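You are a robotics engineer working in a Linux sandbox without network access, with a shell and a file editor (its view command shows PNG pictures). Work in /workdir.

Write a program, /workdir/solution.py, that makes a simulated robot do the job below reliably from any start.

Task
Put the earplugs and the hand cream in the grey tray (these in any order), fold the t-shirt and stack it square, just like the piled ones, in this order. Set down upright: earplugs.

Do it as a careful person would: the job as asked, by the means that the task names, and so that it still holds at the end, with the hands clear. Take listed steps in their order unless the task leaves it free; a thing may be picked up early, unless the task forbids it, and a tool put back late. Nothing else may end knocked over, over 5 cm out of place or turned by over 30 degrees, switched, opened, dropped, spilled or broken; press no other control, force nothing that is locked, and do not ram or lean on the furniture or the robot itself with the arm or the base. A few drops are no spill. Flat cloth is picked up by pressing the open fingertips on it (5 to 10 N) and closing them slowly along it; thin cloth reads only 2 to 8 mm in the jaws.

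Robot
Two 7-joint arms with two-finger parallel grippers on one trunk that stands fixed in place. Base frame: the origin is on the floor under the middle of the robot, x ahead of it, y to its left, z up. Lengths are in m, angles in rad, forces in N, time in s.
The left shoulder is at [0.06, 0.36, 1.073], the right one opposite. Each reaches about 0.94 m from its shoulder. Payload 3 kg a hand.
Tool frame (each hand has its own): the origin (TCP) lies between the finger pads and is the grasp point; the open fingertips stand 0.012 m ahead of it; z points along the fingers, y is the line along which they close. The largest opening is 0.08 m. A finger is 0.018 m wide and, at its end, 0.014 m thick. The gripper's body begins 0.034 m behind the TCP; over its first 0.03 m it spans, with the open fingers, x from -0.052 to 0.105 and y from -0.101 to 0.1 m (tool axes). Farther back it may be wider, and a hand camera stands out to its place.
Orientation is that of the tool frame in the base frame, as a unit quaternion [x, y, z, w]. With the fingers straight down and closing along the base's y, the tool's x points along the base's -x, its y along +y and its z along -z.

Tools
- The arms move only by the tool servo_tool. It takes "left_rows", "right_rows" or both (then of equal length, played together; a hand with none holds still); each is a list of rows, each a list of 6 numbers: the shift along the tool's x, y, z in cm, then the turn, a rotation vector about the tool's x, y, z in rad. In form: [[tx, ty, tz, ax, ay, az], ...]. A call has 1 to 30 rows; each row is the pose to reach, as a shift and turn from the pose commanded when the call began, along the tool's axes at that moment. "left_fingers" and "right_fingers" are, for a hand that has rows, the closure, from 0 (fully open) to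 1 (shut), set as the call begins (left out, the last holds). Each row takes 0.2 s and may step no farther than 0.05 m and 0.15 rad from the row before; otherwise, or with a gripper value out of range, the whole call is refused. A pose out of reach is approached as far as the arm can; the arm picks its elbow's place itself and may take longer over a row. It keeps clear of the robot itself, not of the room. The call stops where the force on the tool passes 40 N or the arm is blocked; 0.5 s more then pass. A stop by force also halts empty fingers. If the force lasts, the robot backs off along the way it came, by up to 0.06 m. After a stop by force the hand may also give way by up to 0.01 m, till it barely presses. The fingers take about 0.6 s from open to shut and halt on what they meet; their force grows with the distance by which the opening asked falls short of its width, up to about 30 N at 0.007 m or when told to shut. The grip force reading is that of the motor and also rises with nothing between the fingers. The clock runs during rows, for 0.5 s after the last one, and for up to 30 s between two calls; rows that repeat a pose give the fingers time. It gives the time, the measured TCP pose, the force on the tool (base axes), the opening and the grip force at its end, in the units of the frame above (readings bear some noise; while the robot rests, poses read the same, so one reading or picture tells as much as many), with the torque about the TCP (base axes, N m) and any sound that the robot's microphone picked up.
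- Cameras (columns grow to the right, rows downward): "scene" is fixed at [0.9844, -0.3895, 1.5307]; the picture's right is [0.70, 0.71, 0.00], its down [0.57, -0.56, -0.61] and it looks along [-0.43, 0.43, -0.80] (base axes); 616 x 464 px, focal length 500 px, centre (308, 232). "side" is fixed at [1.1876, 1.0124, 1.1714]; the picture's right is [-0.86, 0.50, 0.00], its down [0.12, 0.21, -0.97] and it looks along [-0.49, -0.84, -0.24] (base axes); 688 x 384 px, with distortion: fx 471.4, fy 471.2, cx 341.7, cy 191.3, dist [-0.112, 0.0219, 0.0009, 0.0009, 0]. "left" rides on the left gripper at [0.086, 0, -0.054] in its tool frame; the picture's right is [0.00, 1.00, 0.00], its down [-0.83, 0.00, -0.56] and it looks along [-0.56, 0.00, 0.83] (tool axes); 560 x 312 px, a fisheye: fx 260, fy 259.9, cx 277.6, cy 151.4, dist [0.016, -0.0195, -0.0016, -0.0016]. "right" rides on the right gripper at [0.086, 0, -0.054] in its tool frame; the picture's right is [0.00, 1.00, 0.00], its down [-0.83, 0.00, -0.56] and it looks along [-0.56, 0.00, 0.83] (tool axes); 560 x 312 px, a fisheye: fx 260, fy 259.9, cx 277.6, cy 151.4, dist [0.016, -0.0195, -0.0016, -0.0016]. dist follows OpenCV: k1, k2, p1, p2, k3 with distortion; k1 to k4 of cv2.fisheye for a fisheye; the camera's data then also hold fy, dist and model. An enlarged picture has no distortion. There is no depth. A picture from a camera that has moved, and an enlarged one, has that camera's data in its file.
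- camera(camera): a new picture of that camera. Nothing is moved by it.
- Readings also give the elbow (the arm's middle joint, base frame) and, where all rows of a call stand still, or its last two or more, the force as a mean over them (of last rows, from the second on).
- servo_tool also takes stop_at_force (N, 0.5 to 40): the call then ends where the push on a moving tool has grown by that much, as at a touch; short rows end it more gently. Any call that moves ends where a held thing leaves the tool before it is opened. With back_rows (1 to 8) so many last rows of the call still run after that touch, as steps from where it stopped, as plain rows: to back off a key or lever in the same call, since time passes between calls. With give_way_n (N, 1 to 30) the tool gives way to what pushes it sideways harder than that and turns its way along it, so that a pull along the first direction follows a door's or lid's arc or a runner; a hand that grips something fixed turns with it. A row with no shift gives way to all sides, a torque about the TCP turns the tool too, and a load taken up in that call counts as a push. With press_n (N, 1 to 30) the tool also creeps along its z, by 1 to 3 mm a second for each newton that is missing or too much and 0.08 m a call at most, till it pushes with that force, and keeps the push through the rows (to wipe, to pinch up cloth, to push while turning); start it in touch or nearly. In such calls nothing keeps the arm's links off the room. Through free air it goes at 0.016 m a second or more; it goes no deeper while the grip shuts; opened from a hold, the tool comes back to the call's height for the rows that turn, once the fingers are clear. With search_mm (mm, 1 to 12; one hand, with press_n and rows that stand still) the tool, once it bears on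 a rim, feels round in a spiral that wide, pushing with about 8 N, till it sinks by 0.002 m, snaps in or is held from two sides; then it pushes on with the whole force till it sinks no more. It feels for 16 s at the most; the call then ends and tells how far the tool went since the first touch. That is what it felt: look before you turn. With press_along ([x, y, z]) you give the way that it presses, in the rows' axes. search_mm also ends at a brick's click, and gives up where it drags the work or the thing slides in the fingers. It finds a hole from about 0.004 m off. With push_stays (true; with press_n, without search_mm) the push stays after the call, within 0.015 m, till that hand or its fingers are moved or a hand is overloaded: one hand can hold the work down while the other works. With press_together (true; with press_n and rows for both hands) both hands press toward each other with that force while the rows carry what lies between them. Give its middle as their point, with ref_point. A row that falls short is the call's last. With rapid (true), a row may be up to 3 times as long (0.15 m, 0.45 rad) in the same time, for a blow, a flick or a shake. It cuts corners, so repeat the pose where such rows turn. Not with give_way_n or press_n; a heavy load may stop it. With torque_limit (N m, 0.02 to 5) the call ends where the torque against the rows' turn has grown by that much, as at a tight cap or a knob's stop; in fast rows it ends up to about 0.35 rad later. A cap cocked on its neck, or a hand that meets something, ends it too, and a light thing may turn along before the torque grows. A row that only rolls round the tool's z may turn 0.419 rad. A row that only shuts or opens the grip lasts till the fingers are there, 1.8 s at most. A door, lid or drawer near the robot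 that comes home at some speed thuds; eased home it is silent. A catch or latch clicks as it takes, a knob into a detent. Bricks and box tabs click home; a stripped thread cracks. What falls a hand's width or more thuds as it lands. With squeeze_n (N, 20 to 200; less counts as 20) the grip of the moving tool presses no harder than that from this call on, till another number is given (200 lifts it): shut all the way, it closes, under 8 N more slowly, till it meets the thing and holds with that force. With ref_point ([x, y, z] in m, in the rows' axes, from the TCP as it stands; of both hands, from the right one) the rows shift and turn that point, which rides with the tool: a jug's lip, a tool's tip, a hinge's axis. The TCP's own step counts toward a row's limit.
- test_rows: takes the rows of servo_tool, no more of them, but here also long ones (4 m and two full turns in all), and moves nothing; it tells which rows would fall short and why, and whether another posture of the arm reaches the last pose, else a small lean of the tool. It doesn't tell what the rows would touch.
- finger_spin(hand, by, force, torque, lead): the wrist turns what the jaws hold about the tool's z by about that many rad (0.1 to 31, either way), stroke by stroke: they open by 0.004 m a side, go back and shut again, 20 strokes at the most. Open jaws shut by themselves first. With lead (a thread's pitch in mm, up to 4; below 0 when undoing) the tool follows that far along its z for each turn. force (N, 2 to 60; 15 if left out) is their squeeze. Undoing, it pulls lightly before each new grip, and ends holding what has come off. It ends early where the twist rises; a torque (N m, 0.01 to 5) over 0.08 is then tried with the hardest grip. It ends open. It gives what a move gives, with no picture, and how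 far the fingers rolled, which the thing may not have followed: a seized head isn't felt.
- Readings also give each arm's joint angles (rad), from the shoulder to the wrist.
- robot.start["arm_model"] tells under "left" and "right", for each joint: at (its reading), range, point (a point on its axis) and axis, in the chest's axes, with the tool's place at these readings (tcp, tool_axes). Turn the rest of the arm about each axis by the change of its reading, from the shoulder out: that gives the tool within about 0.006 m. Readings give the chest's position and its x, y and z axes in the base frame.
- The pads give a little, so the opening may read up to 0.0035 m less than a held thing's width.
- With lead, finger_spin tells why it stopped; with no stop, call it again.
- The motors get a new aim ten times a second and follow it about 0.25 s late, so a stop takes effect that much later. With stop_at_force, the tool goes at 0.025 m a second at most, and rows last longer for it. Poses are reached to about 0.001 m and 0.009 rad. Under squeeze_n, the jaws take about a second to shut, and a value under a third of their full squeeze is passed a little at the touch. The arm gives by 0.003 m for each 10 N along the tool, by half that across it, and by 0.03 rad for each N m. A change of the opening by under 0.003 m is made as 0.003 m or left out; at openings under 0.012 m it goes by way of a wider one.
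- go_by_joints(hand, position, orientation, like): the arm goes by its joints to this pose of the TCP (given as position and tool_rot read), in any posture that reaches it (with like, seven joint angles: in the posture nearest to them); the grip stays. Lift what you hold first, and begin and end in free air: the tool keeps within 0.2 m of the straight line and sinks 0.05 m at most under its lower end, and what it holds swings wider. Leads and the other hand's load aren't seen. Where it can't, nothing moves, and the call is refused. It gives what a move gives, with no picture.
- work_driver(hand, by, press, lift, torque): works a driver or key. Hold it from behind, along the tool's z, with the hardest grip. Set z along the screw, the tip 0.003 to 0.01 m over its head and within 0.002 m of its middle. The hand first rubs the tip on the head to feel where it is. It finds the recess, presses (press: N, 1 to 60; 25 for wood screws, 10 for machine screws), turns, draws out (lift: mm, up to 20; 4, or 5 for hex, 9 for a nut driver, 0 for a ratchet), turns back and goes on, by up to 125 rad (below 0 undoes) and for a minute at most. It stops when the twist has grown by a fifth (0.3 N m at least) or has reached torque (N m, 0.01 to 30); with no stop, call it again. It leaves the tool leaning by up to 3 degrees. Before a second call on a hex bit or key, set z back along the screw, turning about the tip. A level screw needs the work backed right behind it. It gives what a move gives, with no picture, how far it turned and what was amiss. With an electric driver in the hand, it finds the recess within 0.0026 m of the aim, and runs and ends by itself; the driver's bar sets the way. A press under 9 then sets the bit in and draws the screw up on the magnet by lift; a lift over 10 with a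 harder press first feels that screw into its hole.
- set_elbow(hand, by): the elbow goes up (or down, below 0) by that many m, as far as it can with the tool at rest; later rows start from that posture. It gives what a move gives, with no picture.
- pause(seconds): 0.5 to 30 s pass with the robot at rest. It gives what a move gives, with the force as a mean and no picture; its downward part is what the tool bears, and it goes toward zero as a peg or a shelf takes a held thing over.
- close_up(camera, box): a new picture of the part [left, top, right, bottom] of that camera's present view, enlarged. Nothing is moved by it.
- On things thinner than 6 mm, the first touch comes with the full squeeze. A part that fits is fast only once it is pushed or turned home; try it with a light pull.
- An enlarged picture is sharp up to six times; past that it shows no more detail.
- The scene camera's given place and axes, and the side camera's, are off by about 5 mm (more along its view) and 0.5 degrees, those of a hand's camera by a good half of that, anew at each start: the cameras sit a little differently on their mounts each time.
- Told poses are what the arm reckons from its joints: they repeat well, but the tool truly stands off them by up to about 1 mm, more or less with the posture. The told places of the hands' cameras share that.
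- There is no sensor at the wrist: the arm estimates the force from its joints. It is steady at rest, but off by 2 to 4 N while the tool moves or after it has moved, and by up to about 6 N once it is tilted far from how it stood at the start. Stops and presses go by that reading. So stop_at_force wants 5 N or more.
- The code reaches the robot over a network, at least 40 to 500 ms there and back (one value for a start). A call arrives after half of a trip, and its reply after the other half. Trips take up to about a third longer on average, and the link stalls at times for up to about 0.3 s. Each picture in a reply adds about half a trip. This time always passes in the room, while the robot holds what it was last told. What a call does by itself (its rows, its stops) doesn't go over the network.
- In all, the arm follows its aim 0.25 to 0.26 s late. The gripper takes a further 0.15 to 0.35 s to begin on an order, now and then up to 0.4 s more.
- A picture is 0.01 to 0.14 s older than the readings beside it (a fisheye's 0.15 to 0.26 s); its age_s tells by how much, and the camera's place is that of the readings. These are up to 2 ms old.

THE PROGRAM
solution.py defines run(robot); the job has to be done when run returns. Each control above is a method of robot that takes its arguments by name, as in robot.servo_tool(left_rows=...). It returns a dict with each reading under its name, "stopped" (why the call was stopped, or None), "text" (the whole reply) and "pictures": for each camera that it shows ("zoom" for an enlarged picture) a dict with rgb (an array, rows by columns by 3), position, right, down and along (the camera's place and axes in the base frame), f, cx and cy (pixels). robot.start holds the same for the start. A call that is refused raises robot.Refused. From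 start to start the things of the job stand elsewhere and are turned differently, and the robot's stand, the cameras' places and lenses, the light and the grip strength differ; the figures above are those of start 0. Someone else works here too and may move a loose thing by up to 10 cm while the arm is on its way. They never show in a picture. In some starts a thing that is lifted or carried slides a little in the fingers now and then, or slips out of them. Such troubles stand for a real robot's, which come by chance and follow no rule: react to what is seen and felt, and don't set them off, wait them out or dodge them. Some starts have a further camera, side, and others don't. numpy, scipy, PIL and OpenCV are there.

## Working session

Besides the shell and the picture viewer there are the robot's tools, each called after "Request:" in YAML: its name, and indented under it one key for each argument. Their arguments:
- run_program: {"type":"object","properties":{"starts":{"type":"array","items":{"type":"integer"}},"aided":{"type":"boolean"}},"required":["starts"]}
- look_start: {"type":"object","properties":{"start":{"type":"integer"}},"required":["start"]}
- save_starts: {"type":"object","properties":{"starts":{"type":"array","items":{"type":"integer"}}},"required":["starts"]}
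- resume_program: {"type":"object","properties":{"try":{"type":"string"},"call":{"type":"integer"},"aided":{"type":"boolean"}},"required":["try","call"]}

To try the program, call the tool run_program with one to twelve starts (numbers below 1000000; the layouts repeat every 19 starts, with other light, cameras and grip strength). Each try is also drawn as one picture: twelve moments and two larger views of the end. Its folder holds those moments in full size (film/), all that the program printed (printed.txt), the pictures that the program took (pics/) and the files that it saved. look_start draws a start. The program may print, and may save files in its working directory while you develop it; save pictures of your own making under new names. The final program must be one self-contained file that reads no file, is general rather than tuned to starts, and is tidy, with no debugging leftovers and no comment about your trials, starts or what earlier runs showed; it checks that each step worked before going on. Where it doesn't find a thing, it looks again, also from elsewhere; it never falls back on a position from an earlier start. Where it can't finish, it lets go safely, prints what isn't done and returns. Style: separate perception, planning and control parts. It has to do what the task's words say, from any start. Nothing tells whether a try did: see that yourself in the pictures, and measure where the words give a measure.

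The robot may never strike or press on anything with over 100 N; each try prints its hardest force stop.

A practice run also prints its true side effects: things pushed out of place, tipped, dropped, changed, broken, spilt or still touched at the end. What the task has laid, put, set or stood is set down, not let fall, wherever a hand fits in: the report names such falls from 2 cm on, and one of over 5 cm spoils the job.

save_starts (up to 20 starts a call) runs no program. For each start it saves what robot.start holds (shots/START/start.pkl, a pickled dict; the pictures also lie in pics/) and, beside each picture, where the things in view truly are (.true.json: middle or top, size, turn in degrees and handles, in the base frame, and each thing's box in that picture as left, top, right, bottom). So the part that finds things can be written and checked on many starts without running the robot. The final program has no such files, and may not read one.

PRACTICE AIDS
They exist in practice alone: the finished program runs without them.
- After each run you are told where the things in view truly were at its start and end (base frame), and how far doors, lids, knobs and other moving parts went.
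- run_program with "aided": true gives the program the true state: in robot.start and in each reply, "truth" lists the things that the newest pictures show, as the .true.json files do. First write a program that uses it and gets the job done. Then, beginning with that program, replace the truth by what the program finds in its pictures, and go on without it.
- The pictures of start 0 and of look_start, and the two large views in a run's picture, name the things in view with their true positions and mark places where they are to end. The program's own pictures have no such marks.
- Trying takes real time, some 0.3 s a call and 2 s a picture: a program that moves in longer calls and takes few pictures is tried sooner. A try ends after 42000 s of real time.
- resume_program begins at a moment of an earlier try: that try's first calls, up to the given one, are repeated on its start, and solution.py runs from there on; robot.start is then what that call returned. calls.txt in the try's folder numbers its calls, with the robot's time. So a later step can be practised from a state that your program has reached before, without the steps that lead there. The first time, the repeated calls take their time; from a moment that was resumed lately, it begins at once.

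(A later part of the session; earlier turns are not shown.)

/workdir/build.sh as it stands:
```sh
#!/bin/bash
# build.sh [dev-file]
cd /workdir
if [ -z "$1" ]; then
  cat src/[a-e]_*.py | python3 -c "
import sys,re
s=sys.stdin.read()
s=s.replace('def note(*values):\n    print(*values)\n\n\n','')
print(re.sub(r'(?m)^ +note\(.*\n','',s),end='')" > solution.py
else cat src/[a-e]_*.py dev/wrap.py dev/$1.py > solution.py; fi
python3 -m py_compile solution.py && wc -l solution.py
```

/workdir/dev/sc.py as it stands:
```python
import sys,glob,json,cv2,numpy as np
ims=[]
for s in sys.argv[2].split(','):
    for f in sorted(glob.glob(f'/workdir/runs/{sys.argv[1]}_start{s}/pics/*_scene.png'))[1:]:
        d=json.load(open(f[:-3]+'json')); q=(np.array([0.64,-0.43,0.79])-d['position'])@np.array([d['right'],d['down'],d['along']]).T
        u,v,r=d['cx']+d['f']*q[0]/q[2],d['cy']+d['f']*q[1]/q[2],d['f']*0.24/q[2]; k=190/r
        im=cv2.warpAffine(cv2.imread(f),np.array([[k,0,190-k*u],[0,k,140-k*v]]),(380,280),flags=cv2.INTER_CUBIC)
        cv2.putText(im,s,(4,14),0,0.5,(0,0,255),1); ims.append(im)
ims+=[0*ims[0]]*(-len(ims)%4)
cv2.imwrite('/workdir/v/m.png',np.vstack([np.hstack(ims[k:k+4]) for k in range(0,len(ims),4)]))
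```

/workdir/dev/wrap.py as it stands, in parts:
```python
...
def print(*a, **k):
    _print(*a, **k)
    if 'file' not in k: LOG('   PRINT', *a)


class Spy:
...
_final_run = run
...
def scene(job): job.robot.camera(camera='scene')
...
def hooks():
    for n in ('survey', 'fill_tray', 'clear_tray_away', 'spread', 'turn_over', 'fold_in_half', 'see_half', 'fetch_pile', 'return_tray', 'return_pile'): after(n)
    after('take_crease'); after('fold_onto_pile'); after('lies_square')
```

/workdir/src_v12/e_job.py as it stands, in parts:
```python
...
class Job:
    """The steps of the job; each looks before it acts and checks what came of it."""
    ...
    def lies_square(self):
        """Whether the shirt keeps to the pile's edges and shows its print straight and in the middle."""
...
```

```bash
cd /workdir && cat > dev/r_var.py <<'E'
def dev(robot):
    inner = Job.smooth_corner
    def run(job):
        job.lies_square(); scene(job)
        inner(job); scene(job)
    Job.smooth_corner = run
    hooks()
    _final_run(Spy(robot))
E
./build.sh r_var; python3 dev/uv.py 081 224,225,226,227,228,229,230,231,232,233,234,235 -1
```

```text
1505 solution.py
```

View /workdir/v/o.png

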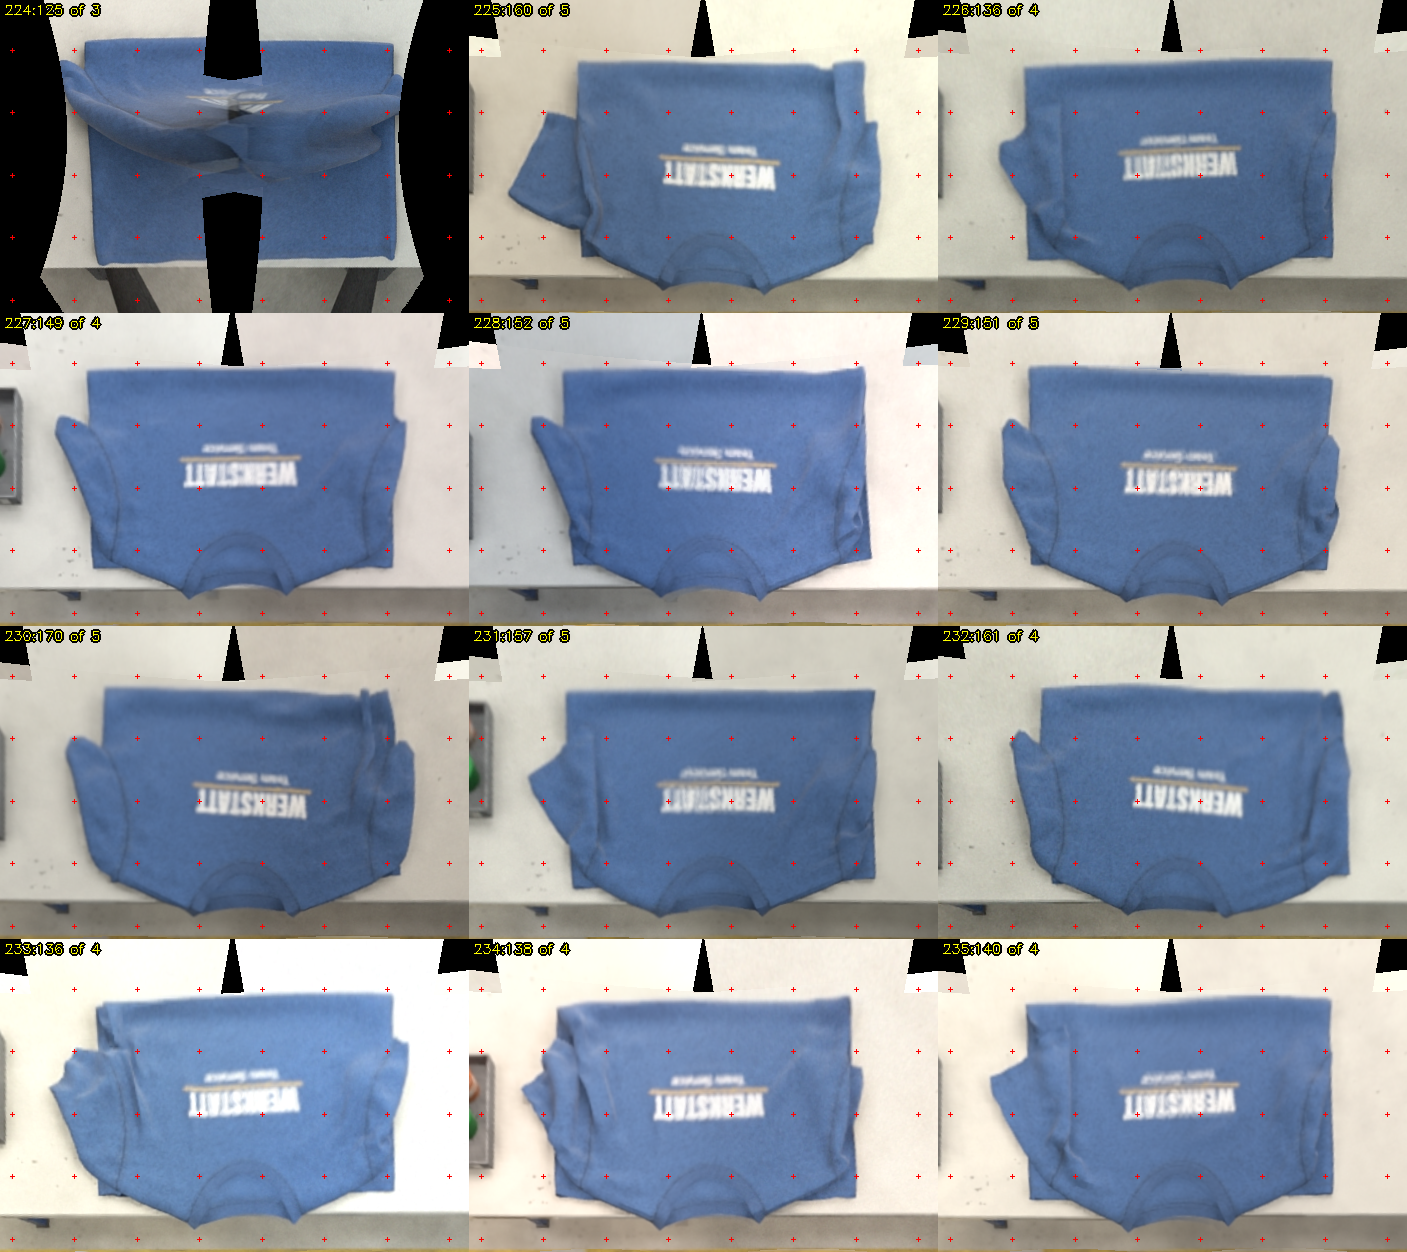

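Request:
run_program:
  starts: [227,230,224,236,237,238,239,240,241,242,243,244]
  aided: true

```text
start 227: the program ran to its end; ended at 430 s after 223 calls; force stops 0; side effects: none; picture: runs/082_start227/film.png
truly, at the start (base frame, m): earplugs middle [0.61, 0.075, 0.763], turned -83.0 degrees; grey tray top [0.771, 0.18, 0.744], turned -99.0 degrees; hand cream middle [0.618, -0.027, 0.755], turned 0.0 degrees; work t-shirt middle [0.79, -0.291, 0.757], its own corners (two of the hem, then the upper outer ends) [[0.758, -0.438, 0.742], [0.78, -0.432, 0.741], [0.596, -0.231, 0.741], [0.687, -0.324, 0.746]], the middle of its top edge [0.854, -0.038, 0.746], 32% lying open; grey tray middle [0.771, 0.18, 0.752], turned -99.0 degrees
truly, at the end (base frame, m): earplugs middle [0.801, 0.17, 0.767], turned -137.0 degrees; grey tray top [0.76, 0.177, 0.744], turned -99.0 degrees; hand cream middle [0.739, 0.18, 0.759], turned 6.0 degrees; work t-shirt middle [0.74, -0.709, 0.79], its own corners (two of the hem, then the upper outer ends) [[0.887, -0.701, 0.781], [0.879, -0.747, 0.781], [0.784, -0.649, 0.789], [0.792, -0.763, 0.786]], the middle of its top edge [0.918, -0.716, 0.781], 27% lying open; grey tray middle [0.76, 0.177, 0.752], turned -99.0 degrees; folded work t-shirt middle [0.765, -0.711, 0.769], turned -94.0 degrees; folded work t-shirt middle [0.772, -0.723, 0.749], turned -96.0 degrees
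An attempt to move the earplugs failed: it is no longer where it was.

start 230: the program ran to its end; ended at 389 s after 194 calls; force stops 0; side effects: none; picture: runs/082_start230/film.png
truly, at the start (base frame, m): earplugs middle [0.732, 0.127, 0.763], turned -65.0 degrees; grey tray top [0.722, 0.231, 0.744], turned -95.0 degrees; hand cream middle [0.617, -0.008, 0.755], turned -104.0 degrees; work t-shirt middle [0.79, -0.241, 0.757], its own corners (two of the hem, then the upper outer ends) [[0.758, -0.388, 0.742], [0.78, -0.382, 0.741], [0.596, -0.181, 0.741], [0.687, -0.274, 0.746]], the middle of its top edge [0.854, 0.012, 0.746], 32% lying open; grey tray middle [0.722, 0.231, 0.752], turned -95.0 degrees
truly, at the end (base frame, m): earplugs middle [0.762, 0.224, 0.767], turned 5.0 degrees; grey tray top [0.724, 0.228, 0.744], turned -96.0 degrees; hand cream middle [0.704, 0.228, 0.759], turned -126.0 degrees; work t-shirt middle [0.78, -0.651, 0.79], its own corners (two of the hem, then the upper outer ends) [[0.927, -0.631, 0.781], [0.923, -0.67, 0.781], [0.807, -0.598, 0.795], [0.837, -0.707, 0.78]], the middle of its top edge [0.961, -0.637, 0.781], 27% lying open; grey tray middle [0.724, 0.228, 0.752], turned -96.0 degrees; folded work t-shirt middle [0.793, -0.646, 0.769], turned -86.0 degrees; folded work t-shirt middle [0.799, -0.65, 0.749], turned -89.0 degrees

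start 224: the program ran to its end; ended at 448 s after 207 calls; force stops 0; side effects: none; picture: runs/082_start224/film.png
truly, at the start (base frame, m): earplugs middle [0.6, 0.184, 0.763], turned -35.0 degrees; grey tray top [0.792, 0.315, 0.744], turned -79.0 degrees; hand cream middle [0.726, 0.168, 0.755], turned 162.0 degrees; work t-shirt middle [0.79, -0.191, 0.757], its own corners (two of the hem, then the upper outer ends) [[0.758, -0.338, 0.742], [0.78, -0.332, 0.741], [0.596, -0.131, 0.741], [0.687, -0.224, 0.746]], the middle of its top edge [0.854, 0.062, 0.746], 32% lying open; grey tray middle [0.792, 0.315, 0.752], turned -79.0 degrees
truly, at the end (base frame, m): earplugs middle [0.837, 0.32, 0.767], turned -38.0 degrees; grey tray top [0.793, 0.312, 0.744], turned -78.0 degrees; hand cream middle [0.774, 0.307, 0.759], turned 159.0 degrees; work t-shirt middle [0.766, -0.606, 0.791], its own corners (two of the hem, then the upper outer ends) [[0.916, -0.602, 0.782], [0.905, -0.614, 0.781], [0.791, -0.533, 0.789], [0.813, -0.677, 0.78]], the middle of its top edge [0.945, -0.581, 0.781], 27% lying open; grey tray middle [0.793, 0.312, 0.752], turned -78.0 degrees; folded work t-shirt middle [0.778, -0.604, 0.769], turned -85.0 degrees; folded work t-shirt middle [0.783, -0.606, 0.749], turned -88.0 degrees

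start 236: the program ran to its end; ended at 381 s after 201 calls; force stops 0; side effects: none; picture: runs/082_start236/film.png
truly, at the start (base frame, m): earplugs middle [0.728, 0.065, 0.763], turned 14.0 degrees; grey tray top [0.764, 0.245, 0.744], turned -97.0 degrees; hand cream middle [0.634, 0.041, 0.755], turned 178.0 degrees; work t-shirt middle [0.79, -0.241, 0.757], its own corners (two of the hem, then the upper outer ends) [[0.758, -0.388, 0.742], [0.78, -0.382, 0.741], [0.596, -0.181, 0.741], [0.687, -0.274, 0.746]], the middle of its top edge [0.854, 0.012, 0.746], 32% lying open; grey tray middle [0.764, 0.245, 0.752], turned -97.0 degrees
truly, at the end (base frame, m): earplugs middle [0.797, 0.233, 0.767], turned 52.0 degrees; grey tray top [0.757, 0.24, 0.744], turned -97.0 degrees; hand cream middle [0.733, 0.241, 0.759], turned -158.0 degrees; work t-shirt middle [0.802, -0.667, 0.792], its own corners (two of the hem, then the upper outer ends) [[0.944, -0.662, 0.781], [0.938, -0.68, 0.781], [0.828, -0.608, 0.788], [0.866, -0.719, 0.78]], the middle of its top edge [0.977, -0.646, 0.781], 27% lying open; grey tray middle [0.757, 0.24, 0.752], turned -97.0 degrees; folded work t-shirt middle [0.819, -0.664, 0.769], turned -85.0 degrees; folded work t-shirt middle [0.824, -0.668, 0.749], turned -88.0 degrees

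start 237: the program ran to its end; ended at 435 s after 225 calls; force stops 0; side effects: none; picture: runs/082_start237/film.png
truly, at the start (base frame, m): earplugs middle [0.639, -0.041, 0.763], turned 42.0 degrees; grey tray top [0.81, 0.223, 0.744], turned -118.0 degrees; hand cream middle [0.771, 0.092, 0.755], turned -168.0 degrees; work t-shirt middle [0.79, -0.291, 0.757], its own corners (two of the hem, then the upper outer ends) [[0.758, -0.438, 0.742], [0.78, -0.432, 0.741], [0.596, -0.231, 0.741], [0.687, -0.324, 0.746]], the middle of its top edge [0.854, -0.038, 0.746], 32% lying open; grey tray middle [0.81, 0.223, 0.752], turned -118.0 degrees
truly, at the end (base frame, m): earplugs middle [0.84, 0.192, 0.767], turned 45.0 degrees; grey tray top [0.806, 0.219, 0.744], turned -118.0 degrees; hand cream middle [0.789, 0.225, 0.759], turned 103.0 degrees; work t-shirt middle [0.816, -0.727, 0.79], its own corners (two of the hem, then the upper outer ends) [[0.955, -0.712, 0.781], [0.957, -0.751, 0.781], [0.857, -0.666, 0.789], [0.867, -0.775, 0.787]], the middle of its top edge [0.998, -0.72, 0.781], 28% lying open; grey tray middle [0.806, 0.219, 0.752], turned -118.0 degrees; folded work t-shirt middle [0.823, -0.72, 0.769], turned -86.0 degrees
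An attempt to move the hand cream failed: the grasp missed.

start 238: the program ran to its end; ended at 463 s after 217 calls; force stops 0; side effects: none; picture: runs/082_start238/film.png
truly, at the start (base frame, m): earplugs middle [0.613, 0.059, 0.763], turned 1.0 degrees; grey tray top [0.754, 0.183, 0.744], turned -96.0 degrees; hand cream middle [0.765, 0.05, 0.755], turned 58.0 degrees; work t-shirt middle [0.79, -0.291, 0.757], its own corners (two of the hem, then the upper outer ends) [[0.758, -0.438, 0.742], [0.78, -0.432, 0.741], [0.596, -0.231, 0.741], [0.687, -0.324, 0.746]], the middle of its top edge [0.854, -0.038, 0.746], 32% lying open; grey tray middle [0.754, 0.183, 0.752], turned -96.0 degrees
truly, at the end (base frame, m): earplugs middle [0.795, 0.174, 0.767], turned -7.0 degrees; grey tray top [0.754, 0.182, 0.744], turned -95.0 degrees; hand cream middle [0.734, 0.184, 0.759], turned 51.0 degrees; work t-shirt middle [0.786, -0.722, 0.791], its own corners (two of the hem, then the upper outer ends) [[0.939, -0.734, 0.781], [0.929, -0.762, 0.781], [0.815, -0.67, 0.79], [0.818, -0.786, 0.783]], the middle of its top edge [0.962, -0.737, 0.781], 27% lying open; grey tray middle [0.754, 0.182, 0.752], turned -95.0 degrees; folded work t-shirt middle [0.795, -0.716, 0.769], turned -98.0 degrees; folded work t-shirt middle [0.803, -0.727, 0.749], turned -101.0 degrees
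An attempt to move the earplugs failed: it is no longer where it was.

start 239: the program ran to its end; ended at 418 s after 210 calls; force stops 0; side effects: none; picture: runs/082_start239/film.png
truly, at the start (base frame, m): earplugs middle [0.61, 0.093, 0.763], turned 175.0 degrees; grey tray top [0.767, 0.255, 0.744], turned -93.0 degrees; hand cream middle [0.782, 0.097, 0.755], turned -66.0 degrees; work t-shirt middle [0.79, -0.241, 0.757], its own corners (two of the hem, then the upper outer ends) [[0.758, -0.388, 0.742], [0.78, -0.382, 0.741], [0.596, -0.181, 0.741], [0.687, -0.274, 0.746]], the middle of its top edge [0.854, 0.012, 0.746], 32% lying open; grey tray middle [0.767, 0.255, 0.752], turned -93.0 degrees
truly, at the end (base frame, m): earplugs middle [0.799, 0.25, 0.767], turned 170.0 degrees; grey tray top [0.762, 0.253, 0.744], turned -93.0 degrees; hand cream middle [0.74, 0.254, 0.759], turned -69.0 degrees; work t-shirt middle [0.81, -0.652, 0.791], its own corners (two of the hem, then the upper outer ends) [[0.95, -0.673, 0.781], [0.953, -0.706, 0.781], [0.854, -0.598, 0.79], [0.842, -0.705, 0.784]], the middle of its top edge [0.992, -0.663, 0.781], 27% lying open; grey tray middle [0.762, 0.253, 0.752], turned -93.0 degrees; folded work t-shirt middle [0.832, -0.653, 0.769], turned -95.0 degrees

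start 240: the program ran to its end; ended at 470 s after 207 calls; force stops 0; side effects: none; picture: runs/082_start240/film.png
truly, at the start (base frame, m): earplugs middle [0.597, 0.07, 0.763], turned -34.0 degrees; grey tray top [0.658, 0.227, 0.744], turned -78.0 degrees; hand cream middle [0.678, 0.067, 0.755], turned 160.0 degrees; work t-shirt middle [0.79, -0.241, 0.757], its own corners (two of the hem, then the upper outer ends) [[0.758, -0.388, 0.742], [0.78, -0.382, 0.741], [0.596, -0.181, 0.741], [0.687, -0.274, 0.746]], the middle of its top edge [0.854, 0.012, 0.746], 32% lying open; grey tray middle [0.658, 0.227, 0.752], turned -78.0 degrees
truly, at the end (base frame, m): earplugs middle [0.697, 0.23, 0.767], turned -38.0 degrees; grey tray top [0.655, 0.223, 0.744], turned -78.0 degrees; hand cream middle [0.638, 0.217, 0.759], turned 126.0 degrees; work t-shirt middle [0.821, -0.647, 0.792], its own corners (two of the hem, then the upper outer ends) [[0.956, -0.675, 0.781], [0.959, -0.68, 0.782], [0.847, -0.593, 0.801], [0.866, -0.707, 0.78]], the middle of its top edge [0.995, -0.648, 0.781], 27% lying open; grey tray middle [0.655, 0.223, 0.752], turned -78.0 degrees; folded work t-shirt middle [0.84, -0.648, 0.769], turned -90.0 degrees

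start 241: the program ran to its end; ended at 477 s after 219 calls; force stops 0; side effects: none; picture: runs/082_start241/film.png
truly, at the start (base frame, m): earplugs middle [0.586, 0.101, 0.763], turned -82.0 degrees; grey tray top [0.814, 0.237, 0.744], turned -72.0 degrees; hand cream middle [0.797, 0.098, 0.755], turned 12.0 degrees; work t-shirt middle [0.79, -0.241, 0.757], its own corners (two of the hem, then the upper outer ends) [[0.758, -0.388, 0.742], [0.78, -0.382, 0.741], [0.596, -0.181, 0.741], [0.687, -0.274, 0.746]], the middle of its top edge [0.854, 0.012, 0.746], 32% lying open; grey tray middle [0.814, 0.237, 0.752], turned -72.0 degrees
truly, at the end (base frame, m): earplugs middle [0.854, 0.252, 0.767], turned -77.0 degrees; grey tray top [0.815, 0.236, 0.744], turned -72.0 degrees; hand cream middle [0.795, 0.231, 0.759], turned 15.0 degrees; work t-shirt middle [0.785, -0.67, 0.791], its own corners (two of the hem, then the upper outer ends) [[0.905, -0.7, 0.781], [0.924, -0.749, 0.781], [0.843, -0.621, 0.794], [0.811, -0.747, 0.78]], the middle of its top edge [0.965, -0.707, 0.781], 28% lying open; grey tray middle [0.815, 0.236, 0.752], turned -72.0 degrees; folded work t-shirt middle [0.8, -0.67, 0.769], turned -104.0 degrees; folded work t-shirt middle [0.802, -0.674, 0.749], turned -106.0 degrees

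start 242: the program ran to its end; ended at 429 s after 204 calls; force stops 0; side effects: none; picture: runs/082_start242/film.png
truly, at the start (base frame, m): earplugs middle [0.6, 0.01, 0.763], turned 109.0 degrees; grey tray top [0.784, 0.215, 0.744], turned -112.0 degrees; hand cream middle [0.687, 0.074, 0.755], turned -47.0 degrees; work t-shirt middle [0.79, -0.291, 0.757], its own corners (two of the hem, then the upper outer ends) [[0.758, -0.438, 0.742], [0.78, -0.432, 0.741], [0.596, -0.231, 0.741], [0.687, -0.324, 0.746]], the middle of its top edge [0.854, -0.038, 0.746], 32% lying open; grey tray middle [0.784, 0.215, 0.752], turned -112.0 degrees
truly, at the end (base frame, m): earplugs middle [0.816, 0.189, 0.767], turned 101.0 degrees; grey tray top [0.781, 0.208, 0.744], turned -112.0 degrees; hand cream middle [0.759, 0.212, 0.759], turned -56.0 degrees; work t-shirt middle [0.79, -0.743, 0.791], its own corners (two of the hem, then the upper outer ends) [[0.932, -0.724, 0.781], [0.944, -0.762, 0.781], [0.821, -0.685, 0.792], [0.827, -0.802, 0.787]], the middle of its top edge [0.97, -0.731, 0.781], 27% lying open; grey tray middle [0.781, 0.208, 0.752], turned -112.0 degrees; folded work t-shirt middle [0.813, -0.739, 0.769], turned -88.0 degrees; folded work t-shirt middle [0.821, -0.744, 0.749], turned -91.0 degrees

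start 243: the program ran to its end; ended at 461 s after 216 calls; force stops 0; side effects: none; picture: runs/082_start243/film.png
truly, at the start (base frame, m): earplugs middle [0.6, 0.183, 0.763], turned -35.0 degrees; grey tray top [0.792, 0.315, 0.744], turned -79.0 degrees; hand cream middle [0.726, 0.167, 0.755], turned 162.0 degrees; work t-shirt middle [0.79, -0.191, 0.757], its own corners (two of the hem, then the upper outer ends) [[0.758, -0.338, 0.742], [0.78, -0.332, 0.741], [0.596, -0.131, 0.741], [0.687, -0.224, 0.746]], the middle of its top edge [0.854, 0.062, 0.746], 32% lying open; grey tray middle [0.792, 0.315, 0.752], turned -79.0 degrees
truly, at the end (base frame, m): earplugs middle [0.83, 0.324, 0.767], turned -39.0 degrees; grey tray top [0.79, 0.309, 0.744], turned -79.0 degrees; hand cream middle [0.773, 0.305, 0.759], turned 157.0 degrees; work t-shirt middle [0.771, -0.603, 0.792], its own corners (two of the hem, then the upper outer ends) [[0.919, -0.61, 0.781], [0.911, -0.609, 0.784], [0.786, -0.547, 0.798], [0.808, -0.657, 0.78]], the middle of its top edge [0.944, -0.582, 0.781], 26% lying open; grey tray middle [0.79, 0.309, 0.752], turned -79.0 degrees; folded work t-shirt middle [0.776, -0.606, 0.769], turned -84.0 degrees; folded work t-shirt middle [0.782, -0.606, 0.749], turned -87.0 degrees
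An attempt to move the hand cream failed: it is no longer where it was.

start 244: the program ran to its end; ended at 419 s after 222 calls; force stops 0; side effects: none; picture: runs/082_start244/film.png
truly, at the start (base frame, m): earplugs middle [0.603, 0.159, 0.763], turned -19.0 degrees; grey tray top [0.76, 0.27, 0.744], turned -86.0 degrees; hand cream middle [0.683, 0.085, 0.755], turned 10.0 degrees; work t-shirt middle [0.79, -0.241, 0.757], its own corners (two of the hem, then the upper outer ends) [[0.758, -0.388, 0.742], [0.78, -0.382, 0.741], [0.596, -0.181, 0.741], [0.687, -0.274, 0.746]], the middle of its top edge [0.854, 0.012, 0.746], 32% lying open; grey tray middle [0.76, 0.27, 0.752], turned -86.0 degrees
truly, at the end (base frame, m): earplugs middle [0.788, 0.271, 0.767], turned -14.0 degrees; grey tray top [0.753, 0.268, 0.744], turned -85.0 degrees; hand cream middle [0.732, 0.261, 0.759], turned 15.0 degrees; work t-shirt middle [0.79, -0.665, 0.79], its own corners (two of the hem, then the upper outer ends) [[0.923, -0.687, 0.781], [0.93, -0.73, 0.781], [0.831, -0.621, 0.797], [0.827, -0.72, 0.786]], the middle of its top edge [0.968, -0.691, 0.781], 28% lying open; grey tray middle [0.753, 0.268, 0.752], turned -85.0 degrees; folded work t-shirt middle [0.814, -0.663, 0.769], turned -99.0 degrees; folded work t-shirt middle [0.818, -0.673, 0.749], turned -102.0 degrees
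An attempt to move the earplugs failed: the grasp missed.
```

```bash
cd /workdir; cp solution_v12.py solution.py; python3 dev/cor.py 082; python3 dev/pv.py 082 224,227,230,236,237,238,239,240,241,242,243,244 see_pile,0.795 -1; python3 - <<'E'
import re,glob
for f in sorted(glob.glob('/workdir/runs/08[02]_*/log.txt')):
    for l in open(f):
        for F in re.findall(r' F(\S+) o',l):
            v=eval(F)
            if sum(x*x for x in v)**.5>14: print(f[14:26],l[:170].strip())
E
grep -B8 -A3 "grasp missed" runs/082_start237/log.txt runs/082_start244/log.txt | grep -v " T " | cut -c1-200
```

```text
224 LT  15.7, 13.4 RT  16.0,-12.4 LB -17.4, 12.5 RB -16.9,-13.8 neck 16.8,+0.8 h 3.6 | hem 0.596 w 47 p-n 19.3 | 
227 LT  13.5, 15.1 RT  14.3,-13.3 LB -17.3, 12.9 RB -18.2,-13.6 neck 15.3,+0.6 h 4.2 | hem 0.607,0.587 w 48 p-n 18.0 | 
230 LT  14.9, 14.2 RT  15.7,-13.1 LB -15.8, 12.2 RB -17.4,-13.5 neck 16.8,-0.3 h 3.9 | hem 0.594 w 47 p-n 19.2 | 
236 LT  14.1, 13.3 RT  14.6,-12.8 LB -16.2, 12.4 RB -17.5,-13.2 neck 15.9,+0.4 h 3.9 | hem 0.591 w 49 p-n 19.2 | 
237 LT  16.6, 13.2 RT  16.1,-14.3 LB -15.8, 12.4 RB -17.1,-14.2 neck 17.5,-1.2 h 3.6 | hem 0.601 w 48 p-n 18.9 | 
238 LT  15.5, 13.5 RT  16.0,-13.1 LB -15.1, 11.6 RB -16.3,-14.2 neck 16.8,+0.2 h 3.8 | hem 0.5,0.587 w 48 p-n 19.0 | 
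239 LT  14.6, 13.5 RT  14.8,-14.0 LB -17.0, 12.6 RB -17.1,-13.8 neck 16.0,+0.4 h 4.3 | hem 0.602 w 48 p-n 18.4 | 
240 LT  14.0, 14.4 RT  14.6,-12.9 LB -16.6, 11.0 RB -17.9,-11.9 neck 15.5,+0.0 h 4.3 | hem 0.5,0.585 w 45 p-n 18.5 | 
241 LT  16.2, 12.2 RT  15.5,-14.2 LB -17.7, 12.7 RB -17.0,-12.8 neck 16.9,+0.4 h 3.7 | hem 0.616,0.600 w 48 p-n 18.8 | 
242 LT  13.9, 13.5 RT  15.1,-13.2 LB -18.0, 12.8 RB -17.5,-13.4 neck 15.7,+0.3 h 3.8 | hem 0.587 w 48 p-n 18.8 | 
243 LT  16.4, 13.4 RT  16.1,-12.4 LB -15.0, 12.6 RB -15.7,-12.6 neck 17.0,+0.6 h 4.1 | hem 0.602 w 48 p-n 19.2 | 
244 LT  14.7, 13.1 RT  14.2,-14.5 LB -18.3, 12.4 RB -18.3,-14.1 neck 15.6,-0.4 h 3.6 | hem 0.594 w 47 p-n 18.5 | 
av LT  15.0, 13.6 RT  15.3,-13.3 LB -16.7, 12.3 RB -17.2,-13.4 neck 16.3,+0.2 h 3.9
sd LT   1.0,  0.7 RT   0.7,  0.7 LB   1.1,  0.5 RB   0.7,  0.7 neck  0.7,+0.5 h 0.3
runs/082_start237/log.txt-   # jar hand cream [ 0.     0.771  0.093 -7.5  ] 0.6623
runs/082_start237/log.txt-[20] pick<put_in_tray<fill_tray 2 t=25.0 w=78721 | l 0.771,0.093,0.818 F-3,0,-1 o79.7 g0 q0.1,1.0,0.3,1.2,-0.3,1.0,-1.6
runs/082_start237/log.txt-[21] pick<put_in_tray<fill_tray left t=None w=78722
runs/082_start237/log.txt-   # jar hand cream [ 0.     0.775  0.089 18.   ] 0.7515
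runs/082_start237/log.txt-[22] pick<put_in_tray<fill_tray 1 t=26.0 w=78722 | l 0.774,0.089,0.799 F-2,3,0 o79.7 g0 q0.2,1.1,0.3,1.1,-0.3,1.0,-1.6
runs/082_start237/log.txt-[23] lower<pick<put_in_tray 8 t=28.2 w=78724 | l 0.775,0.089,0.761 F2,1,1 o79.7 g0 q0.2,1.2,0.3,1.1,-0.3,1.0,-1.6
runs/082_start237/log.txt-[24] set_fingers<pick<put_in_tray 1 t=29.9 w=78724 | l 0.774,0.089,0.761 F2,1,1 o0.0 g18 q0.2,1.2,0.3,1.1,-0.3,1.0,-1.6
runs/082_start237/log.txt:   PRINT An attempt to move the hand cream failed: the grasp missed.
runs/082_start237/log.txt-[25] let_go<attempt<__exit__ 1 t=31.1 w=78725 | l 0.774,0.089,0.761 F2,1,1 o40.0 g0 q0.2,1.2,0.3,1.1,-0.3,1.0,-1.6 | r 0.620,-0.580,1.200 F-2,-0,0 o79.9 g0 q-0.2,0.1,-0.2,1.6
runs/082_start237/log.txt-[26] let_go<attempt<__exit__ 1 t=32.1 w=78726 | l 0.774,0.089,0.761 F2,1,1 o65.0 g0 q0.2,1.2,0.3,1.1,-0.3,1.0,-1.6 | r 0.620,-0.580,1.200 F-2,-0,0 o79.9 g0 q-0.2,0.1,-0.2,1.6
runs/082_start237/log.txt-[27] let_go<attempt<__exit__ 3 t=33.3 w=78726 | l 0.774,0.089,0.900 F1,-0,-2 o65.0 g0 q0.1,0.9,0.3,1.1,-0.3,1.1,-1.6 | r 0.620,-0.580,1.200 F-2,-0,0 o79.9 g0 q-0.2,0.1,-0.2,1
--
runs/082_start244/log.txt-   # jar earplugs [ 0.     0.604  0.158 -6.   ] 0.9029
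runs/082_start244/log.txt-[33] pick<put_in_tray<fill_tray 2 t=41.5 w=78722 | l 0.604,0.158,0.832 F-2,1,-2 o79.9 g0 q0.2,0.5,0.1,2.1,-0.1,0.6,0.4
runs/082_start244/log.txt-[34] pick<put_in_tray<fill_tray left t=None w=78722
runs/082_start244/log.txt-   # jar earplugs [  0.      0.604   0.157 -19.5  ] 0.8864
runs/082_start244/log.txt-[35] pick<put_in_tray<fill_tray 1 t=42.5 w=78723 | l 0.605,0.157,0.813 F-2,0,-0 o79.9 g0 q0.2,0.5,0.1,2.1,-0.1,0.5,0.4
runs/082_start244/log.txt-[36] lower<pick<put_in_tray 8 t=44.6 w=78724 | l 0.604,0.157,0.777 F-3,1,1 o79.9 g0 q0.3,0.6,0.1,2.1,-0.1,0.5,0.4
runs/082_start244/log.txt-[37] set_fingers<pick<put_in_tray 1 t=46.2 w=78725 | l 0.604,0.157,0.777 F-2,1,1 o0.0 g17 q0.3,0.6,0.1,2.1,-0.1,0.5,0.4
runs/082_start244/log.txt:   PRINT An attempt to move the earplugs failed: the grasp missed.
runs/082_start244/log.txt-[38] let_go<attempt<__exit__ 1 t=47.4 w=78726 | l 0.604,0.157,0.777 F-3,1,1 o39.9 g0 q0.3,0.6,0.1,2.1,-0.1,0.5,0.4 | r 0.620,-0.580,1.200 F0,-2,-0 o79.9 g0 q-0.2,0.1,-0.2,1.6
runs/082_start244/log.txt-[39] let_go<attempt<__exit__ 1 t=48.5 w=78726 | l 0.604,0.157,0.777 F-3,1,1 o65.0 g0 q0.3,0.6,0.1,2.1,-0.1,0.5,0.4 | r 0.620,-0.580,1.200 F0,-2,-0 o79.9 g0 q-0.2,0.1,-0.2,1.6
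runs/082_start244/log.txt-[40] let_go<attempt<__exit__ 3 t=49.7 w=78727 | l 0.604,0.157,0.900 F-2,1,-2 o65.0 g0 q0.2,0.3,0.1,2.1,-0.1,0.7,0.4 | r 0.620,-0.580,1.200 F1,-2,-0 o79.9 g0 q-0.2,0.1,-0.2,1.
```

View /workdir/v/o.png

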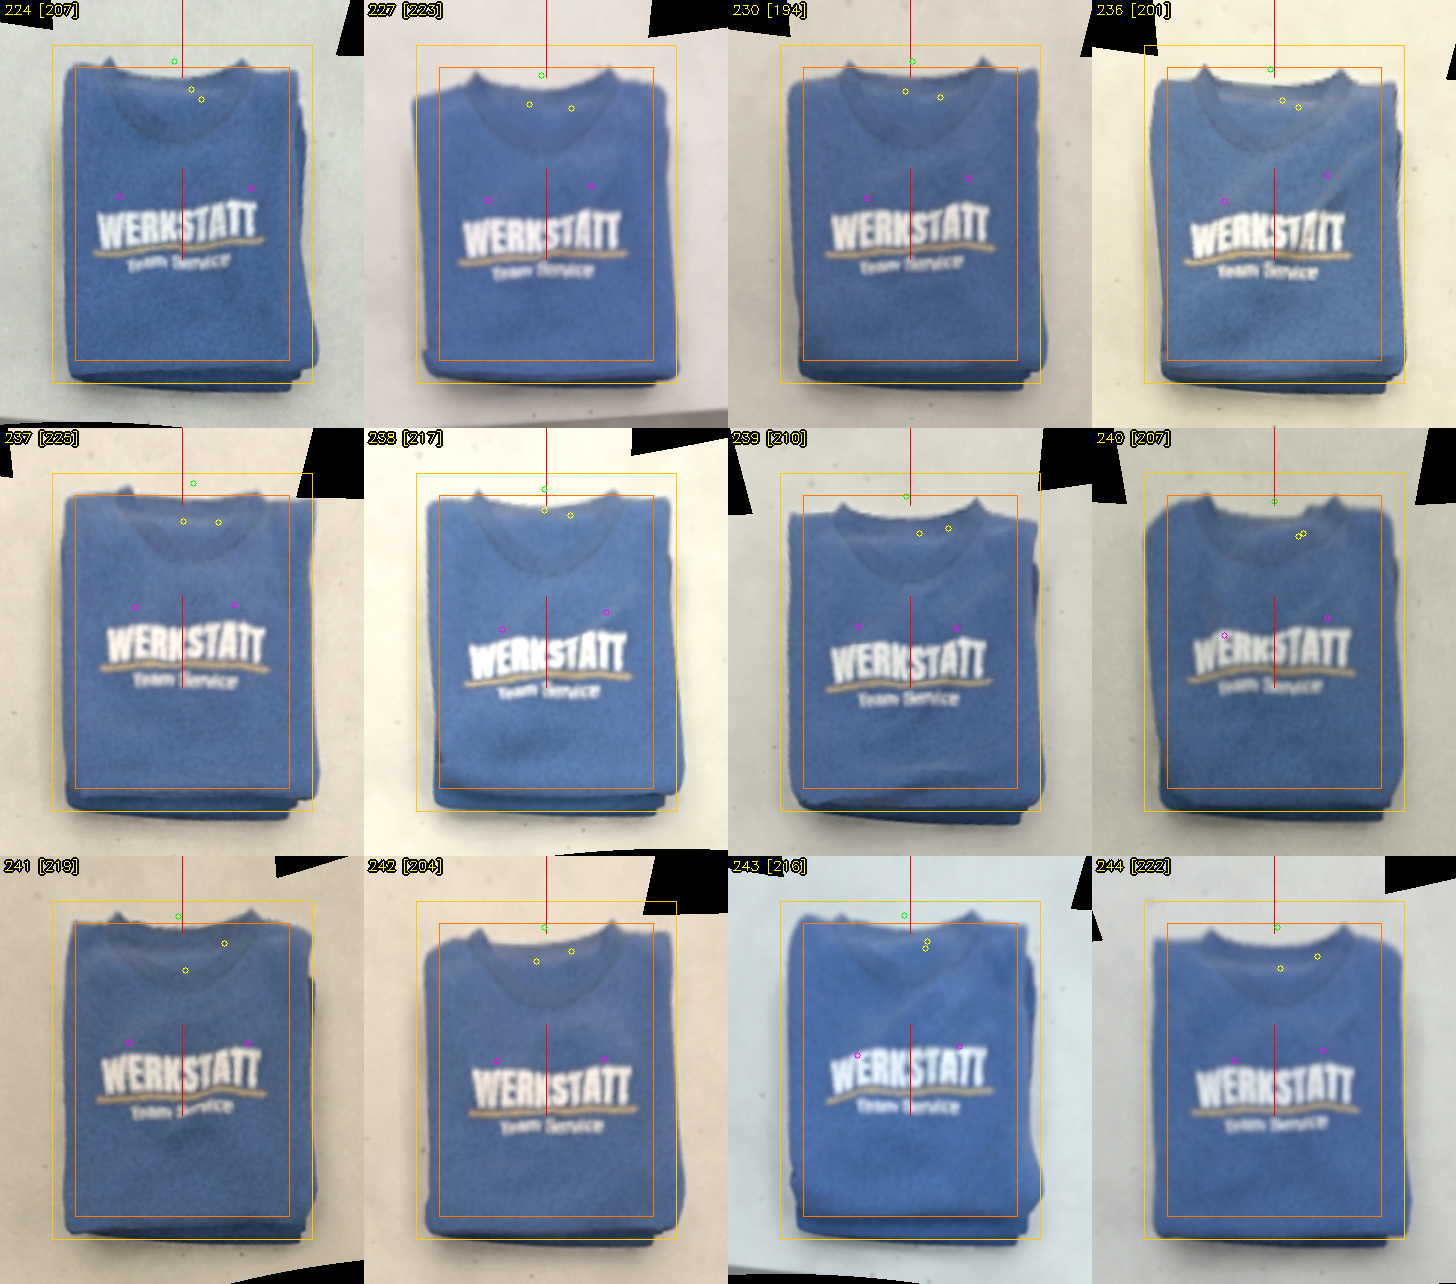

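```bash
cd /workdir && grep "# jar" runs/082_start237/log.txt | head -8;  grep "# jar" runs/082_start244/log.txt | sed -n 6,13p; grep -v "^ \|^STATE" runs/082_start227/log.txt | awk '{t=substr($4,3); if(t!="None"){d=t-p;p=t}else d=0; printf "%s %s %s %.1f  ", $1,$2,$3,d; for(i=6;i<=NF;i++) printf "%s ", $i; print ""}' | tail -16 | cut -c1-170; grep "# push" runs/082_start227/log.txt; python3 dev/sc.py 082 224,227,230,236,237,238,239,240,241,242,243,244
```

```text
   # jar hand cream [0.    0.772 0.091] 0.601
   # jar earplugs [ 0.     0.641 -0.044] 0.8622
   # jar hand cream [0.    0.772 0.089] 0.7353
   # jar hand cream [ 0.     0.771  0.093 -7.5  ] 0.6623
   # jar hand cream [ 0.     0.775  0.089 18.   ] 0.7515
   # jar hand cream [0.    0.859 0.067] 0.6059
   # jar earplugs [ 0.     0.64  -0.043] 0.8611
   # jar hand cream [0.    0.859 0.066] 0.6921
   # jar hand cream [0.    0.738 0.262] 0.7096
   # jar earplugs [0.    0.6   0.156] 0.9376
   # jar earplugs [ 0.     0.604  0.158 -6.   ] 0.9029
   # jar earplugs [  0.      0.604   0.157 -19.5  ] 0.8864
   # jar hand cream [0.    0.738 0.264] 0.6994
   # jar earplugs [0.    0.675 0.106] 0.8817
   # jar earplugs [  0.      0.676   0.106 -70.5  ] 0.8652
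   # jar earplugs [0.    0.679 0.105 7.5  ] 0.9134
[208] search<see_jars<slide_tray 6 1.7  | l 0.621,0.168,1.101 F-1,1,-0 o80.0 g0 q0.3,0.1,0.1,1.8,-0.0,1.2,0.3 
[209] search<see_jars<slide_tray left 0.0  
[210] search<see_jars<fill_tray 1 1.1  | l 0.620,0.168,1.100 F-1,0,1 o80.0 g0 q0.3,0.1,0.1,1.8,-0.0,1.2,0.3 
[211] search<see_jars<fill_tray left 0.0  
[212] search<see_pile<return_pile 1 1.4  | r 0.500,-0.433,1.161 F-0,-0,-1 o80.0 g0 q0.1,-0.4,-0.2,2.2,-0.1,1.3,-0.1 
[213] search<see_pile<return_pile right 0.0  
[214] approach<push<return_pile 13 3.3  | r 0.566,-0.225,0.758 F0,-0,1 o80.0 g0 q0.3,0.5,-0.0,2.3,-0.2,0.3,1.6 
[215] push<return_pile<dev 23 17.6  | r 0.583,-0.642,0.758 F0,1,-0 o80.0 g0 q-0.7,0.7,0.2,2.0,-0.3,0.4,0.1 
[216] push<return_pile<dev 4 1.4  | r 0.549,-0.629,0.863 F-0,-1,-1 o80.0 g0 q-0.8,0.4,0.3,2.2,-0.2,0.5,0.0 
[217] search<see_pile<return_pile 7 1.9  | r 0.610,-0.679,1.161 F0,-1,1 o80.0 g0 q-0.9,0.3,0.4,1.5,-0.1,1.4,-0.5 
[218] search<see_pile<return_pile right 0.0  
[219] approach<push<return_pile 17 4.1  | r 0.798,-0.480,0.757 F1,1,0 o80.0 g0 q-0.2,1.1,0.1,1.2,-0.2,0.9,1.7 
[220] push<return_pile<dev 8 4.6  | r 0.747,-0.560,0.759 F-0,0,-1 o80.0 g0 q-0.4,1.0,0.2,1.4,-0.3,0.7,1.5 
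[221] push<return_pile<dev 4 1.4  | r 0.748,-0.525,0.863 F-1,0,0 o80.0 g0 q-0.4,0.7,0.2,1.5,-0.3,0.9,1.6 
[222] search<see_pile<return_pile 12 3.3  | r 0.606,-0.678,1.161 F1,0,1 o80.0 g0 q-0.9,0.2,0.4,1.5,-0.1,1.4,-0.5 
[223] search<see_pile<return_pile right 0.0  
   # push Place(centre=array([ 0.636, -0.433]), angle=np.float64(-65.52200348913728)) Place(centre=array([ 0.582, -0.263]), angle=np.float64(-65.52200348913728)) Place(centre=array([ 0.583, -0.641]), angle=np.float64(-21.11527771808977)) Place(centre=array([ 0.75, -0.7 ]), angle=np.float64(-21.11527771808977)) home Place(centre=array([ 0.738, -0.704]), angle=np.float64(-0.7232632733481743))
   # push Place(centre=array([ 0.768, -0.663]), angle=np.float64(-9.80907267794077)) Place(centre=array([ 0.792, -0.519]), angle=np.float64(-99.80907267794078)) Place(centre=array([ 0.747, -0.561]), angle=np.float64(-92.77668982327324)) Place(centre=array([ 0.745, -0.707]), angle=np.float64(-2.7766898232732444)) home Place(centre=array([ 0.738, -0.704]), angle=np.float64(-0.7232632733481743))
   # push Place(centre=array([ 0.744, -0.709]), angle=np.float64(-1.419820775266659)) Place(centre=array([ 0.748, -0.563]), angle=np.float64(-91.41982077526666)) Place(centre=array([ 0.748, -0.563]), angle=np.float64(-91.41982077526666)) Place(centre=array([ 0.744, -0.709]), angle=np.float64(-1.4198207752666576)) home Place(centre=array([ 0.738, -0.704]), angle=np.float64(-0.7232632733481743))
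```

```bash
cd /workdir && cmp solution.py solution_v12.py && cat > solution.py <<'E'
def run(robot):
    print(robot.start.get("stopped"), "|", robot.start["text"][:900])
E
```

```text
(no output)
```

Request:
resume_program:
  try: "081_start227"
  call: 146

```text
start 227: the program ran to its end; ended at 266 s after 0 calls; force stops 1, the hardest at 40 N; side effects: tee pile was pushed out of place; work tee is still touched; picture: runs/083_start227/film.png
truly, at the start (base frame, m): earplugs middle [0.61, 0.075, 0.763], turned -83.0 degrees; grey tray top [0.771, 0.18, 0.744], turned -99.0 degrees; hand cream middle [0.618, -0.027, 0.755], turned 0.0 degrees; work t-shirt middle [0.79, -0.291, 0.757], its own corners (two of the hem, then the upper outer ends) [[0.758, -0.438, 0.742], [0.78, -0.432, 0.741], [0.596, -0.231, 0.741], [0.687, -0.324, 0.746]], the middle of its top edge [0.854, -0.038, 0.746], 32% lying open; grey tray middle [0.771, 0.18, 0.752], turned -99.0 degrees
truly, at the end (base frame, m): earplugs middle [0.8, 0.434, 0.767], turned -69.0 degrees; grey tray top [0.762, 0.435, 0.744], turned -90.0 degrees; hand cream middle [0.74, 0.435, 0.759], turned 14.0 degrees; work t-shirt middle [0.734, 0.041, 0.747], its own corners (two of the hem, then the upper outer ends) [[0.583, -0.205, 0.742], [0.582, 0.278, 0.742], [0.736, 0.265, 0.744], [0.744, -0.146, 0.751]], the middle of its top edge [0.549, 0.041, 0.742], 47% lying open; grey tray middle [0.762, 0.435, 0.752], turned -90.0 degrees; folded work t-shirt middle [0.65, -0.441, 0.769], turned -153.0 degrees; folded work t-shirt middle [0.636, -0.447, 0.749], turned -155.0 degrees
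None | time_s: 265.9
left_position: [0.8679, 0.174, 0.7595]
left_tool_rot: [0.99, -0.002, 0.14, 0.0]
left_ft_force: [-1.9, 0.2, 8.2]
left_wrist_torque: [-0.09, 0.01, -0.13]
left_opening: 0.0085
left_grip_force: 13.2
left_joint angles: [0.141, 1.285, 0.169, 0.895, -0.321, 0.71, -2.759]
left_elbow: [0.381, 0.3001, 1.084]
right_position: [0.5952, -0.0671, 0.881]
right_tool_rot: [0.0, 0.985, 0.001, 0.173]
right_ft_force: [0.5, 0.0, 2.4]
right_wrist_torque: [-0.14, 0.12, -0.22]
right_opening: 0.0798
right_grip_force: 0.0
right_joint angles: [0.597, 0.382, -0.11, 2.192, -0.447, 0.288, 0.913]
right_elbow: [0.2252, -0.258, 1.3361]
left joints allow a turn about the tool's z of: [1.047, -5.236]
chest position: [-0.0003, 0.0, 1.0732]
chest axes: [[1.0, 0.0, 0.0002], [0.0, 1.0, 0.0001], [-0.0002, -0.0001, 1.0]]
stops so far: 1, the hardest at 40 N
```

Request:
resume_program:
  try: "081_start227"
  call: 26

```text
start 227: the program ran to its end; ended at 36 s after 0 calls; force stops 0; side effects: skin cream is still touched; picture: runs/084_start227/film.png
truly, at the start (base frame, m): earplugs middle [0.61, 0.075, 0.763], turned -83.0 degrees; grey tray top [0.771, 0.18, 0.744], turned -99.0 degrees; hand cream middle [0.618, -0.027, 0.755], turned 0.0 degrees; work t-shirt middle [0.79, -0.291, 0.757], its own corners (two of the hem, then the upper outer ends) [[0.758, -0.438, 0.742], [0.78, -0.432, 0.741], [0.596, -0.231, 0.741], [0.687, -0.324, 0.746]], the middle of its top edge [0.854, -0.038, 0.746], 32% lying open; grey tray middle [0.771, 0.18, 0.752], turned -99.0 degrees
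truly, at the end (base frame, m): earplugs middle [0.61, 0.075, 0.763], turned -83.0 degrees; grey tray top [0.771, 0.18, 0.744], turned -99.0 degrees; hand cream middle [0.749, 0.183, 0.759], turned 6.0 degrees; work t-shirt middle [0.79, -0.291, 0.757], its own corners (two of the hem, then the upper outer ends) [[0.758, -0.438, 0.742], [0.78, -0.432, 0.741], [0.596, -0.231, 0.741], [0.687, -0.324, 0.746]], the middle of its top edge [0.854, -0.038, 0.746], 32% lying open; grey tray middle [0.771, 0.18, 0.752], turned -99.0 degrees
stopped in row 8 (left hand): the force on the tool changed by as much as was asked; the commanded pose now lies on the row's line, as far along as the tool got | time_s: 35.7
left_position: [0.7491, 0.1825, 0.7662]
left_tool_rot: [0.762, 0.648, -0.001, 0.002]
left_ft_force: [-2.4, 0.8, 0.7]
left_wrist_torque: [-0.04, -0.2, 0.19]
left_opening: 0.0515
left_grip_force: 22.4
left_joint angles: [0.093, 0.934, 0.194, 1.468, -0.223, 0.759, -1.358]
left_elbow: [0.359, 0.3161, 1.196]
right_position: [0.6198, -0.5812, 1.2003]
right_tool_rot: [0.0, 1.0, 0.0, 0.0]
right_ft_force: [-0.5, 0.2, 2.2]
right_wrist_torque: [-0.05, 0.08, -0.06]
right_opening: 0.08
right_grip_force: 0.0
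right_joint angles: [-0.199, 0.131, -0.192, 1.574, 0.026, 1.44, -0.393]
right_elbow: [0.176, -0.3989, 1.3759]
left joints allow a turn about the tool's z of: [2.618, -3.84]
chest position: [-0.0001, 0.0, 1.0732]
chest axes: [[1.0, 0.0, 0.0], [0.0, 1.0, 0.0], [0.0, 0.0, 1.0]]
stopped in row 8 (left hand): the force on the tool changed by as much as was asked; the commanded pose now lie
```

Request:
resume_program:
  try: "081_start227"
  call: 57

```text
start 227: the program ran to its end; ended at 74 s after 0 calls; force stops 0; side effects: issue tray is still touched; picture: runs/085_start227/film.png
truly, at the start (base frame, m): earplugs middle [0.61, 0.075, 0.763], turned -83.0 degrees; grey tray top [0.771, 0.18, 0.744], turned -99.0 degrees; hand cream middle [0.618, -0.027, 0.755], turned 0.0 degrees; work t-shirt middle [0.79, -0.291, 0.757], its own corners (two of the hem, then the upper outer ends) [[0.758, -0.438, 0.742], [0.78, -0.432, 0.741], [0.596, -0.231, 0.741], [0.687, -0.324, 0.746]], the middle of its top edge [0.854, -0.038, 0.746], 32% lying open; grey tray middle [0.771, 0.18, 0.752], turned -99.0 degrees
truly, at the end (base frame, m): earplugs middle [0.808, 0.169, 0.767], turned -77.0 degrees; grey tray top [0.77, 0.175, 0.744], turned -98.0 degrees; hand cream middle [0.748, 0.179, 0.759], turned 6.0 degrees; work t-shirt middle [0.79, -0.291, 0.757], its own corners (two of the hem, then the upper outer ends) [[0.758, -0.438, 0.742], [0.78, -0.432, 0.741], [0.596, -0.231, 0.741], [0.687, -0.324, 0.746]], the middle of its top edge [0.854, -0.038, 0.746], 32% lying open; grey tray middle [0.77, 0.175, 0.752], turned -98.0 degrees
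None | time_s: 74.5
left_position: [0.7149, 0.2331, 0.7617]
left_tool_rot: [0.074, 0.997, 0.0, 0.0]
left_ft_force: [0.6, 0.4, 0.0]
left_mean force: [0.19, 0.22, 0.1]
left_wrist_torque: [0.1, 0.06, 0.13]
left_opening: 0.003
left_grip_force: 22.0
left_joint angles: [0.164, 0.813, 0.03, 1.698, -0.038, 0.63, 0.066]
left_elbow: [0.3421, 0.3109, 1.23]
right_position: [0.6197, -0.5809, 1.2004]
right_tool_rot: [0.0, 1.0, 0.0, 0.0]
right_ft_force: [-0.2, -1.0, 0.1]
right_mean force: [-0.19, -1.08, 0.04]
right_wrist_torque: [-0.03, 0.09, -0.22]
right_opening: 0.08
right_grip_force: 0.1
right_joint angles: [-0.199, 0.131, -0.192, 1.574, 0.026, 1.44, -0.393]
right_elbow: [0.1758, -0.3989, 1.3761]
left joints allow a turn about the tool's z of: [4.189, -2.443]
chest position: [-0.0001, 0.0, 1.0732]
chest axes: [[1.0, 0.0, 0.0], [0.0, 1.0, 0.0], [0.0, 0.0, 1.0]]
```

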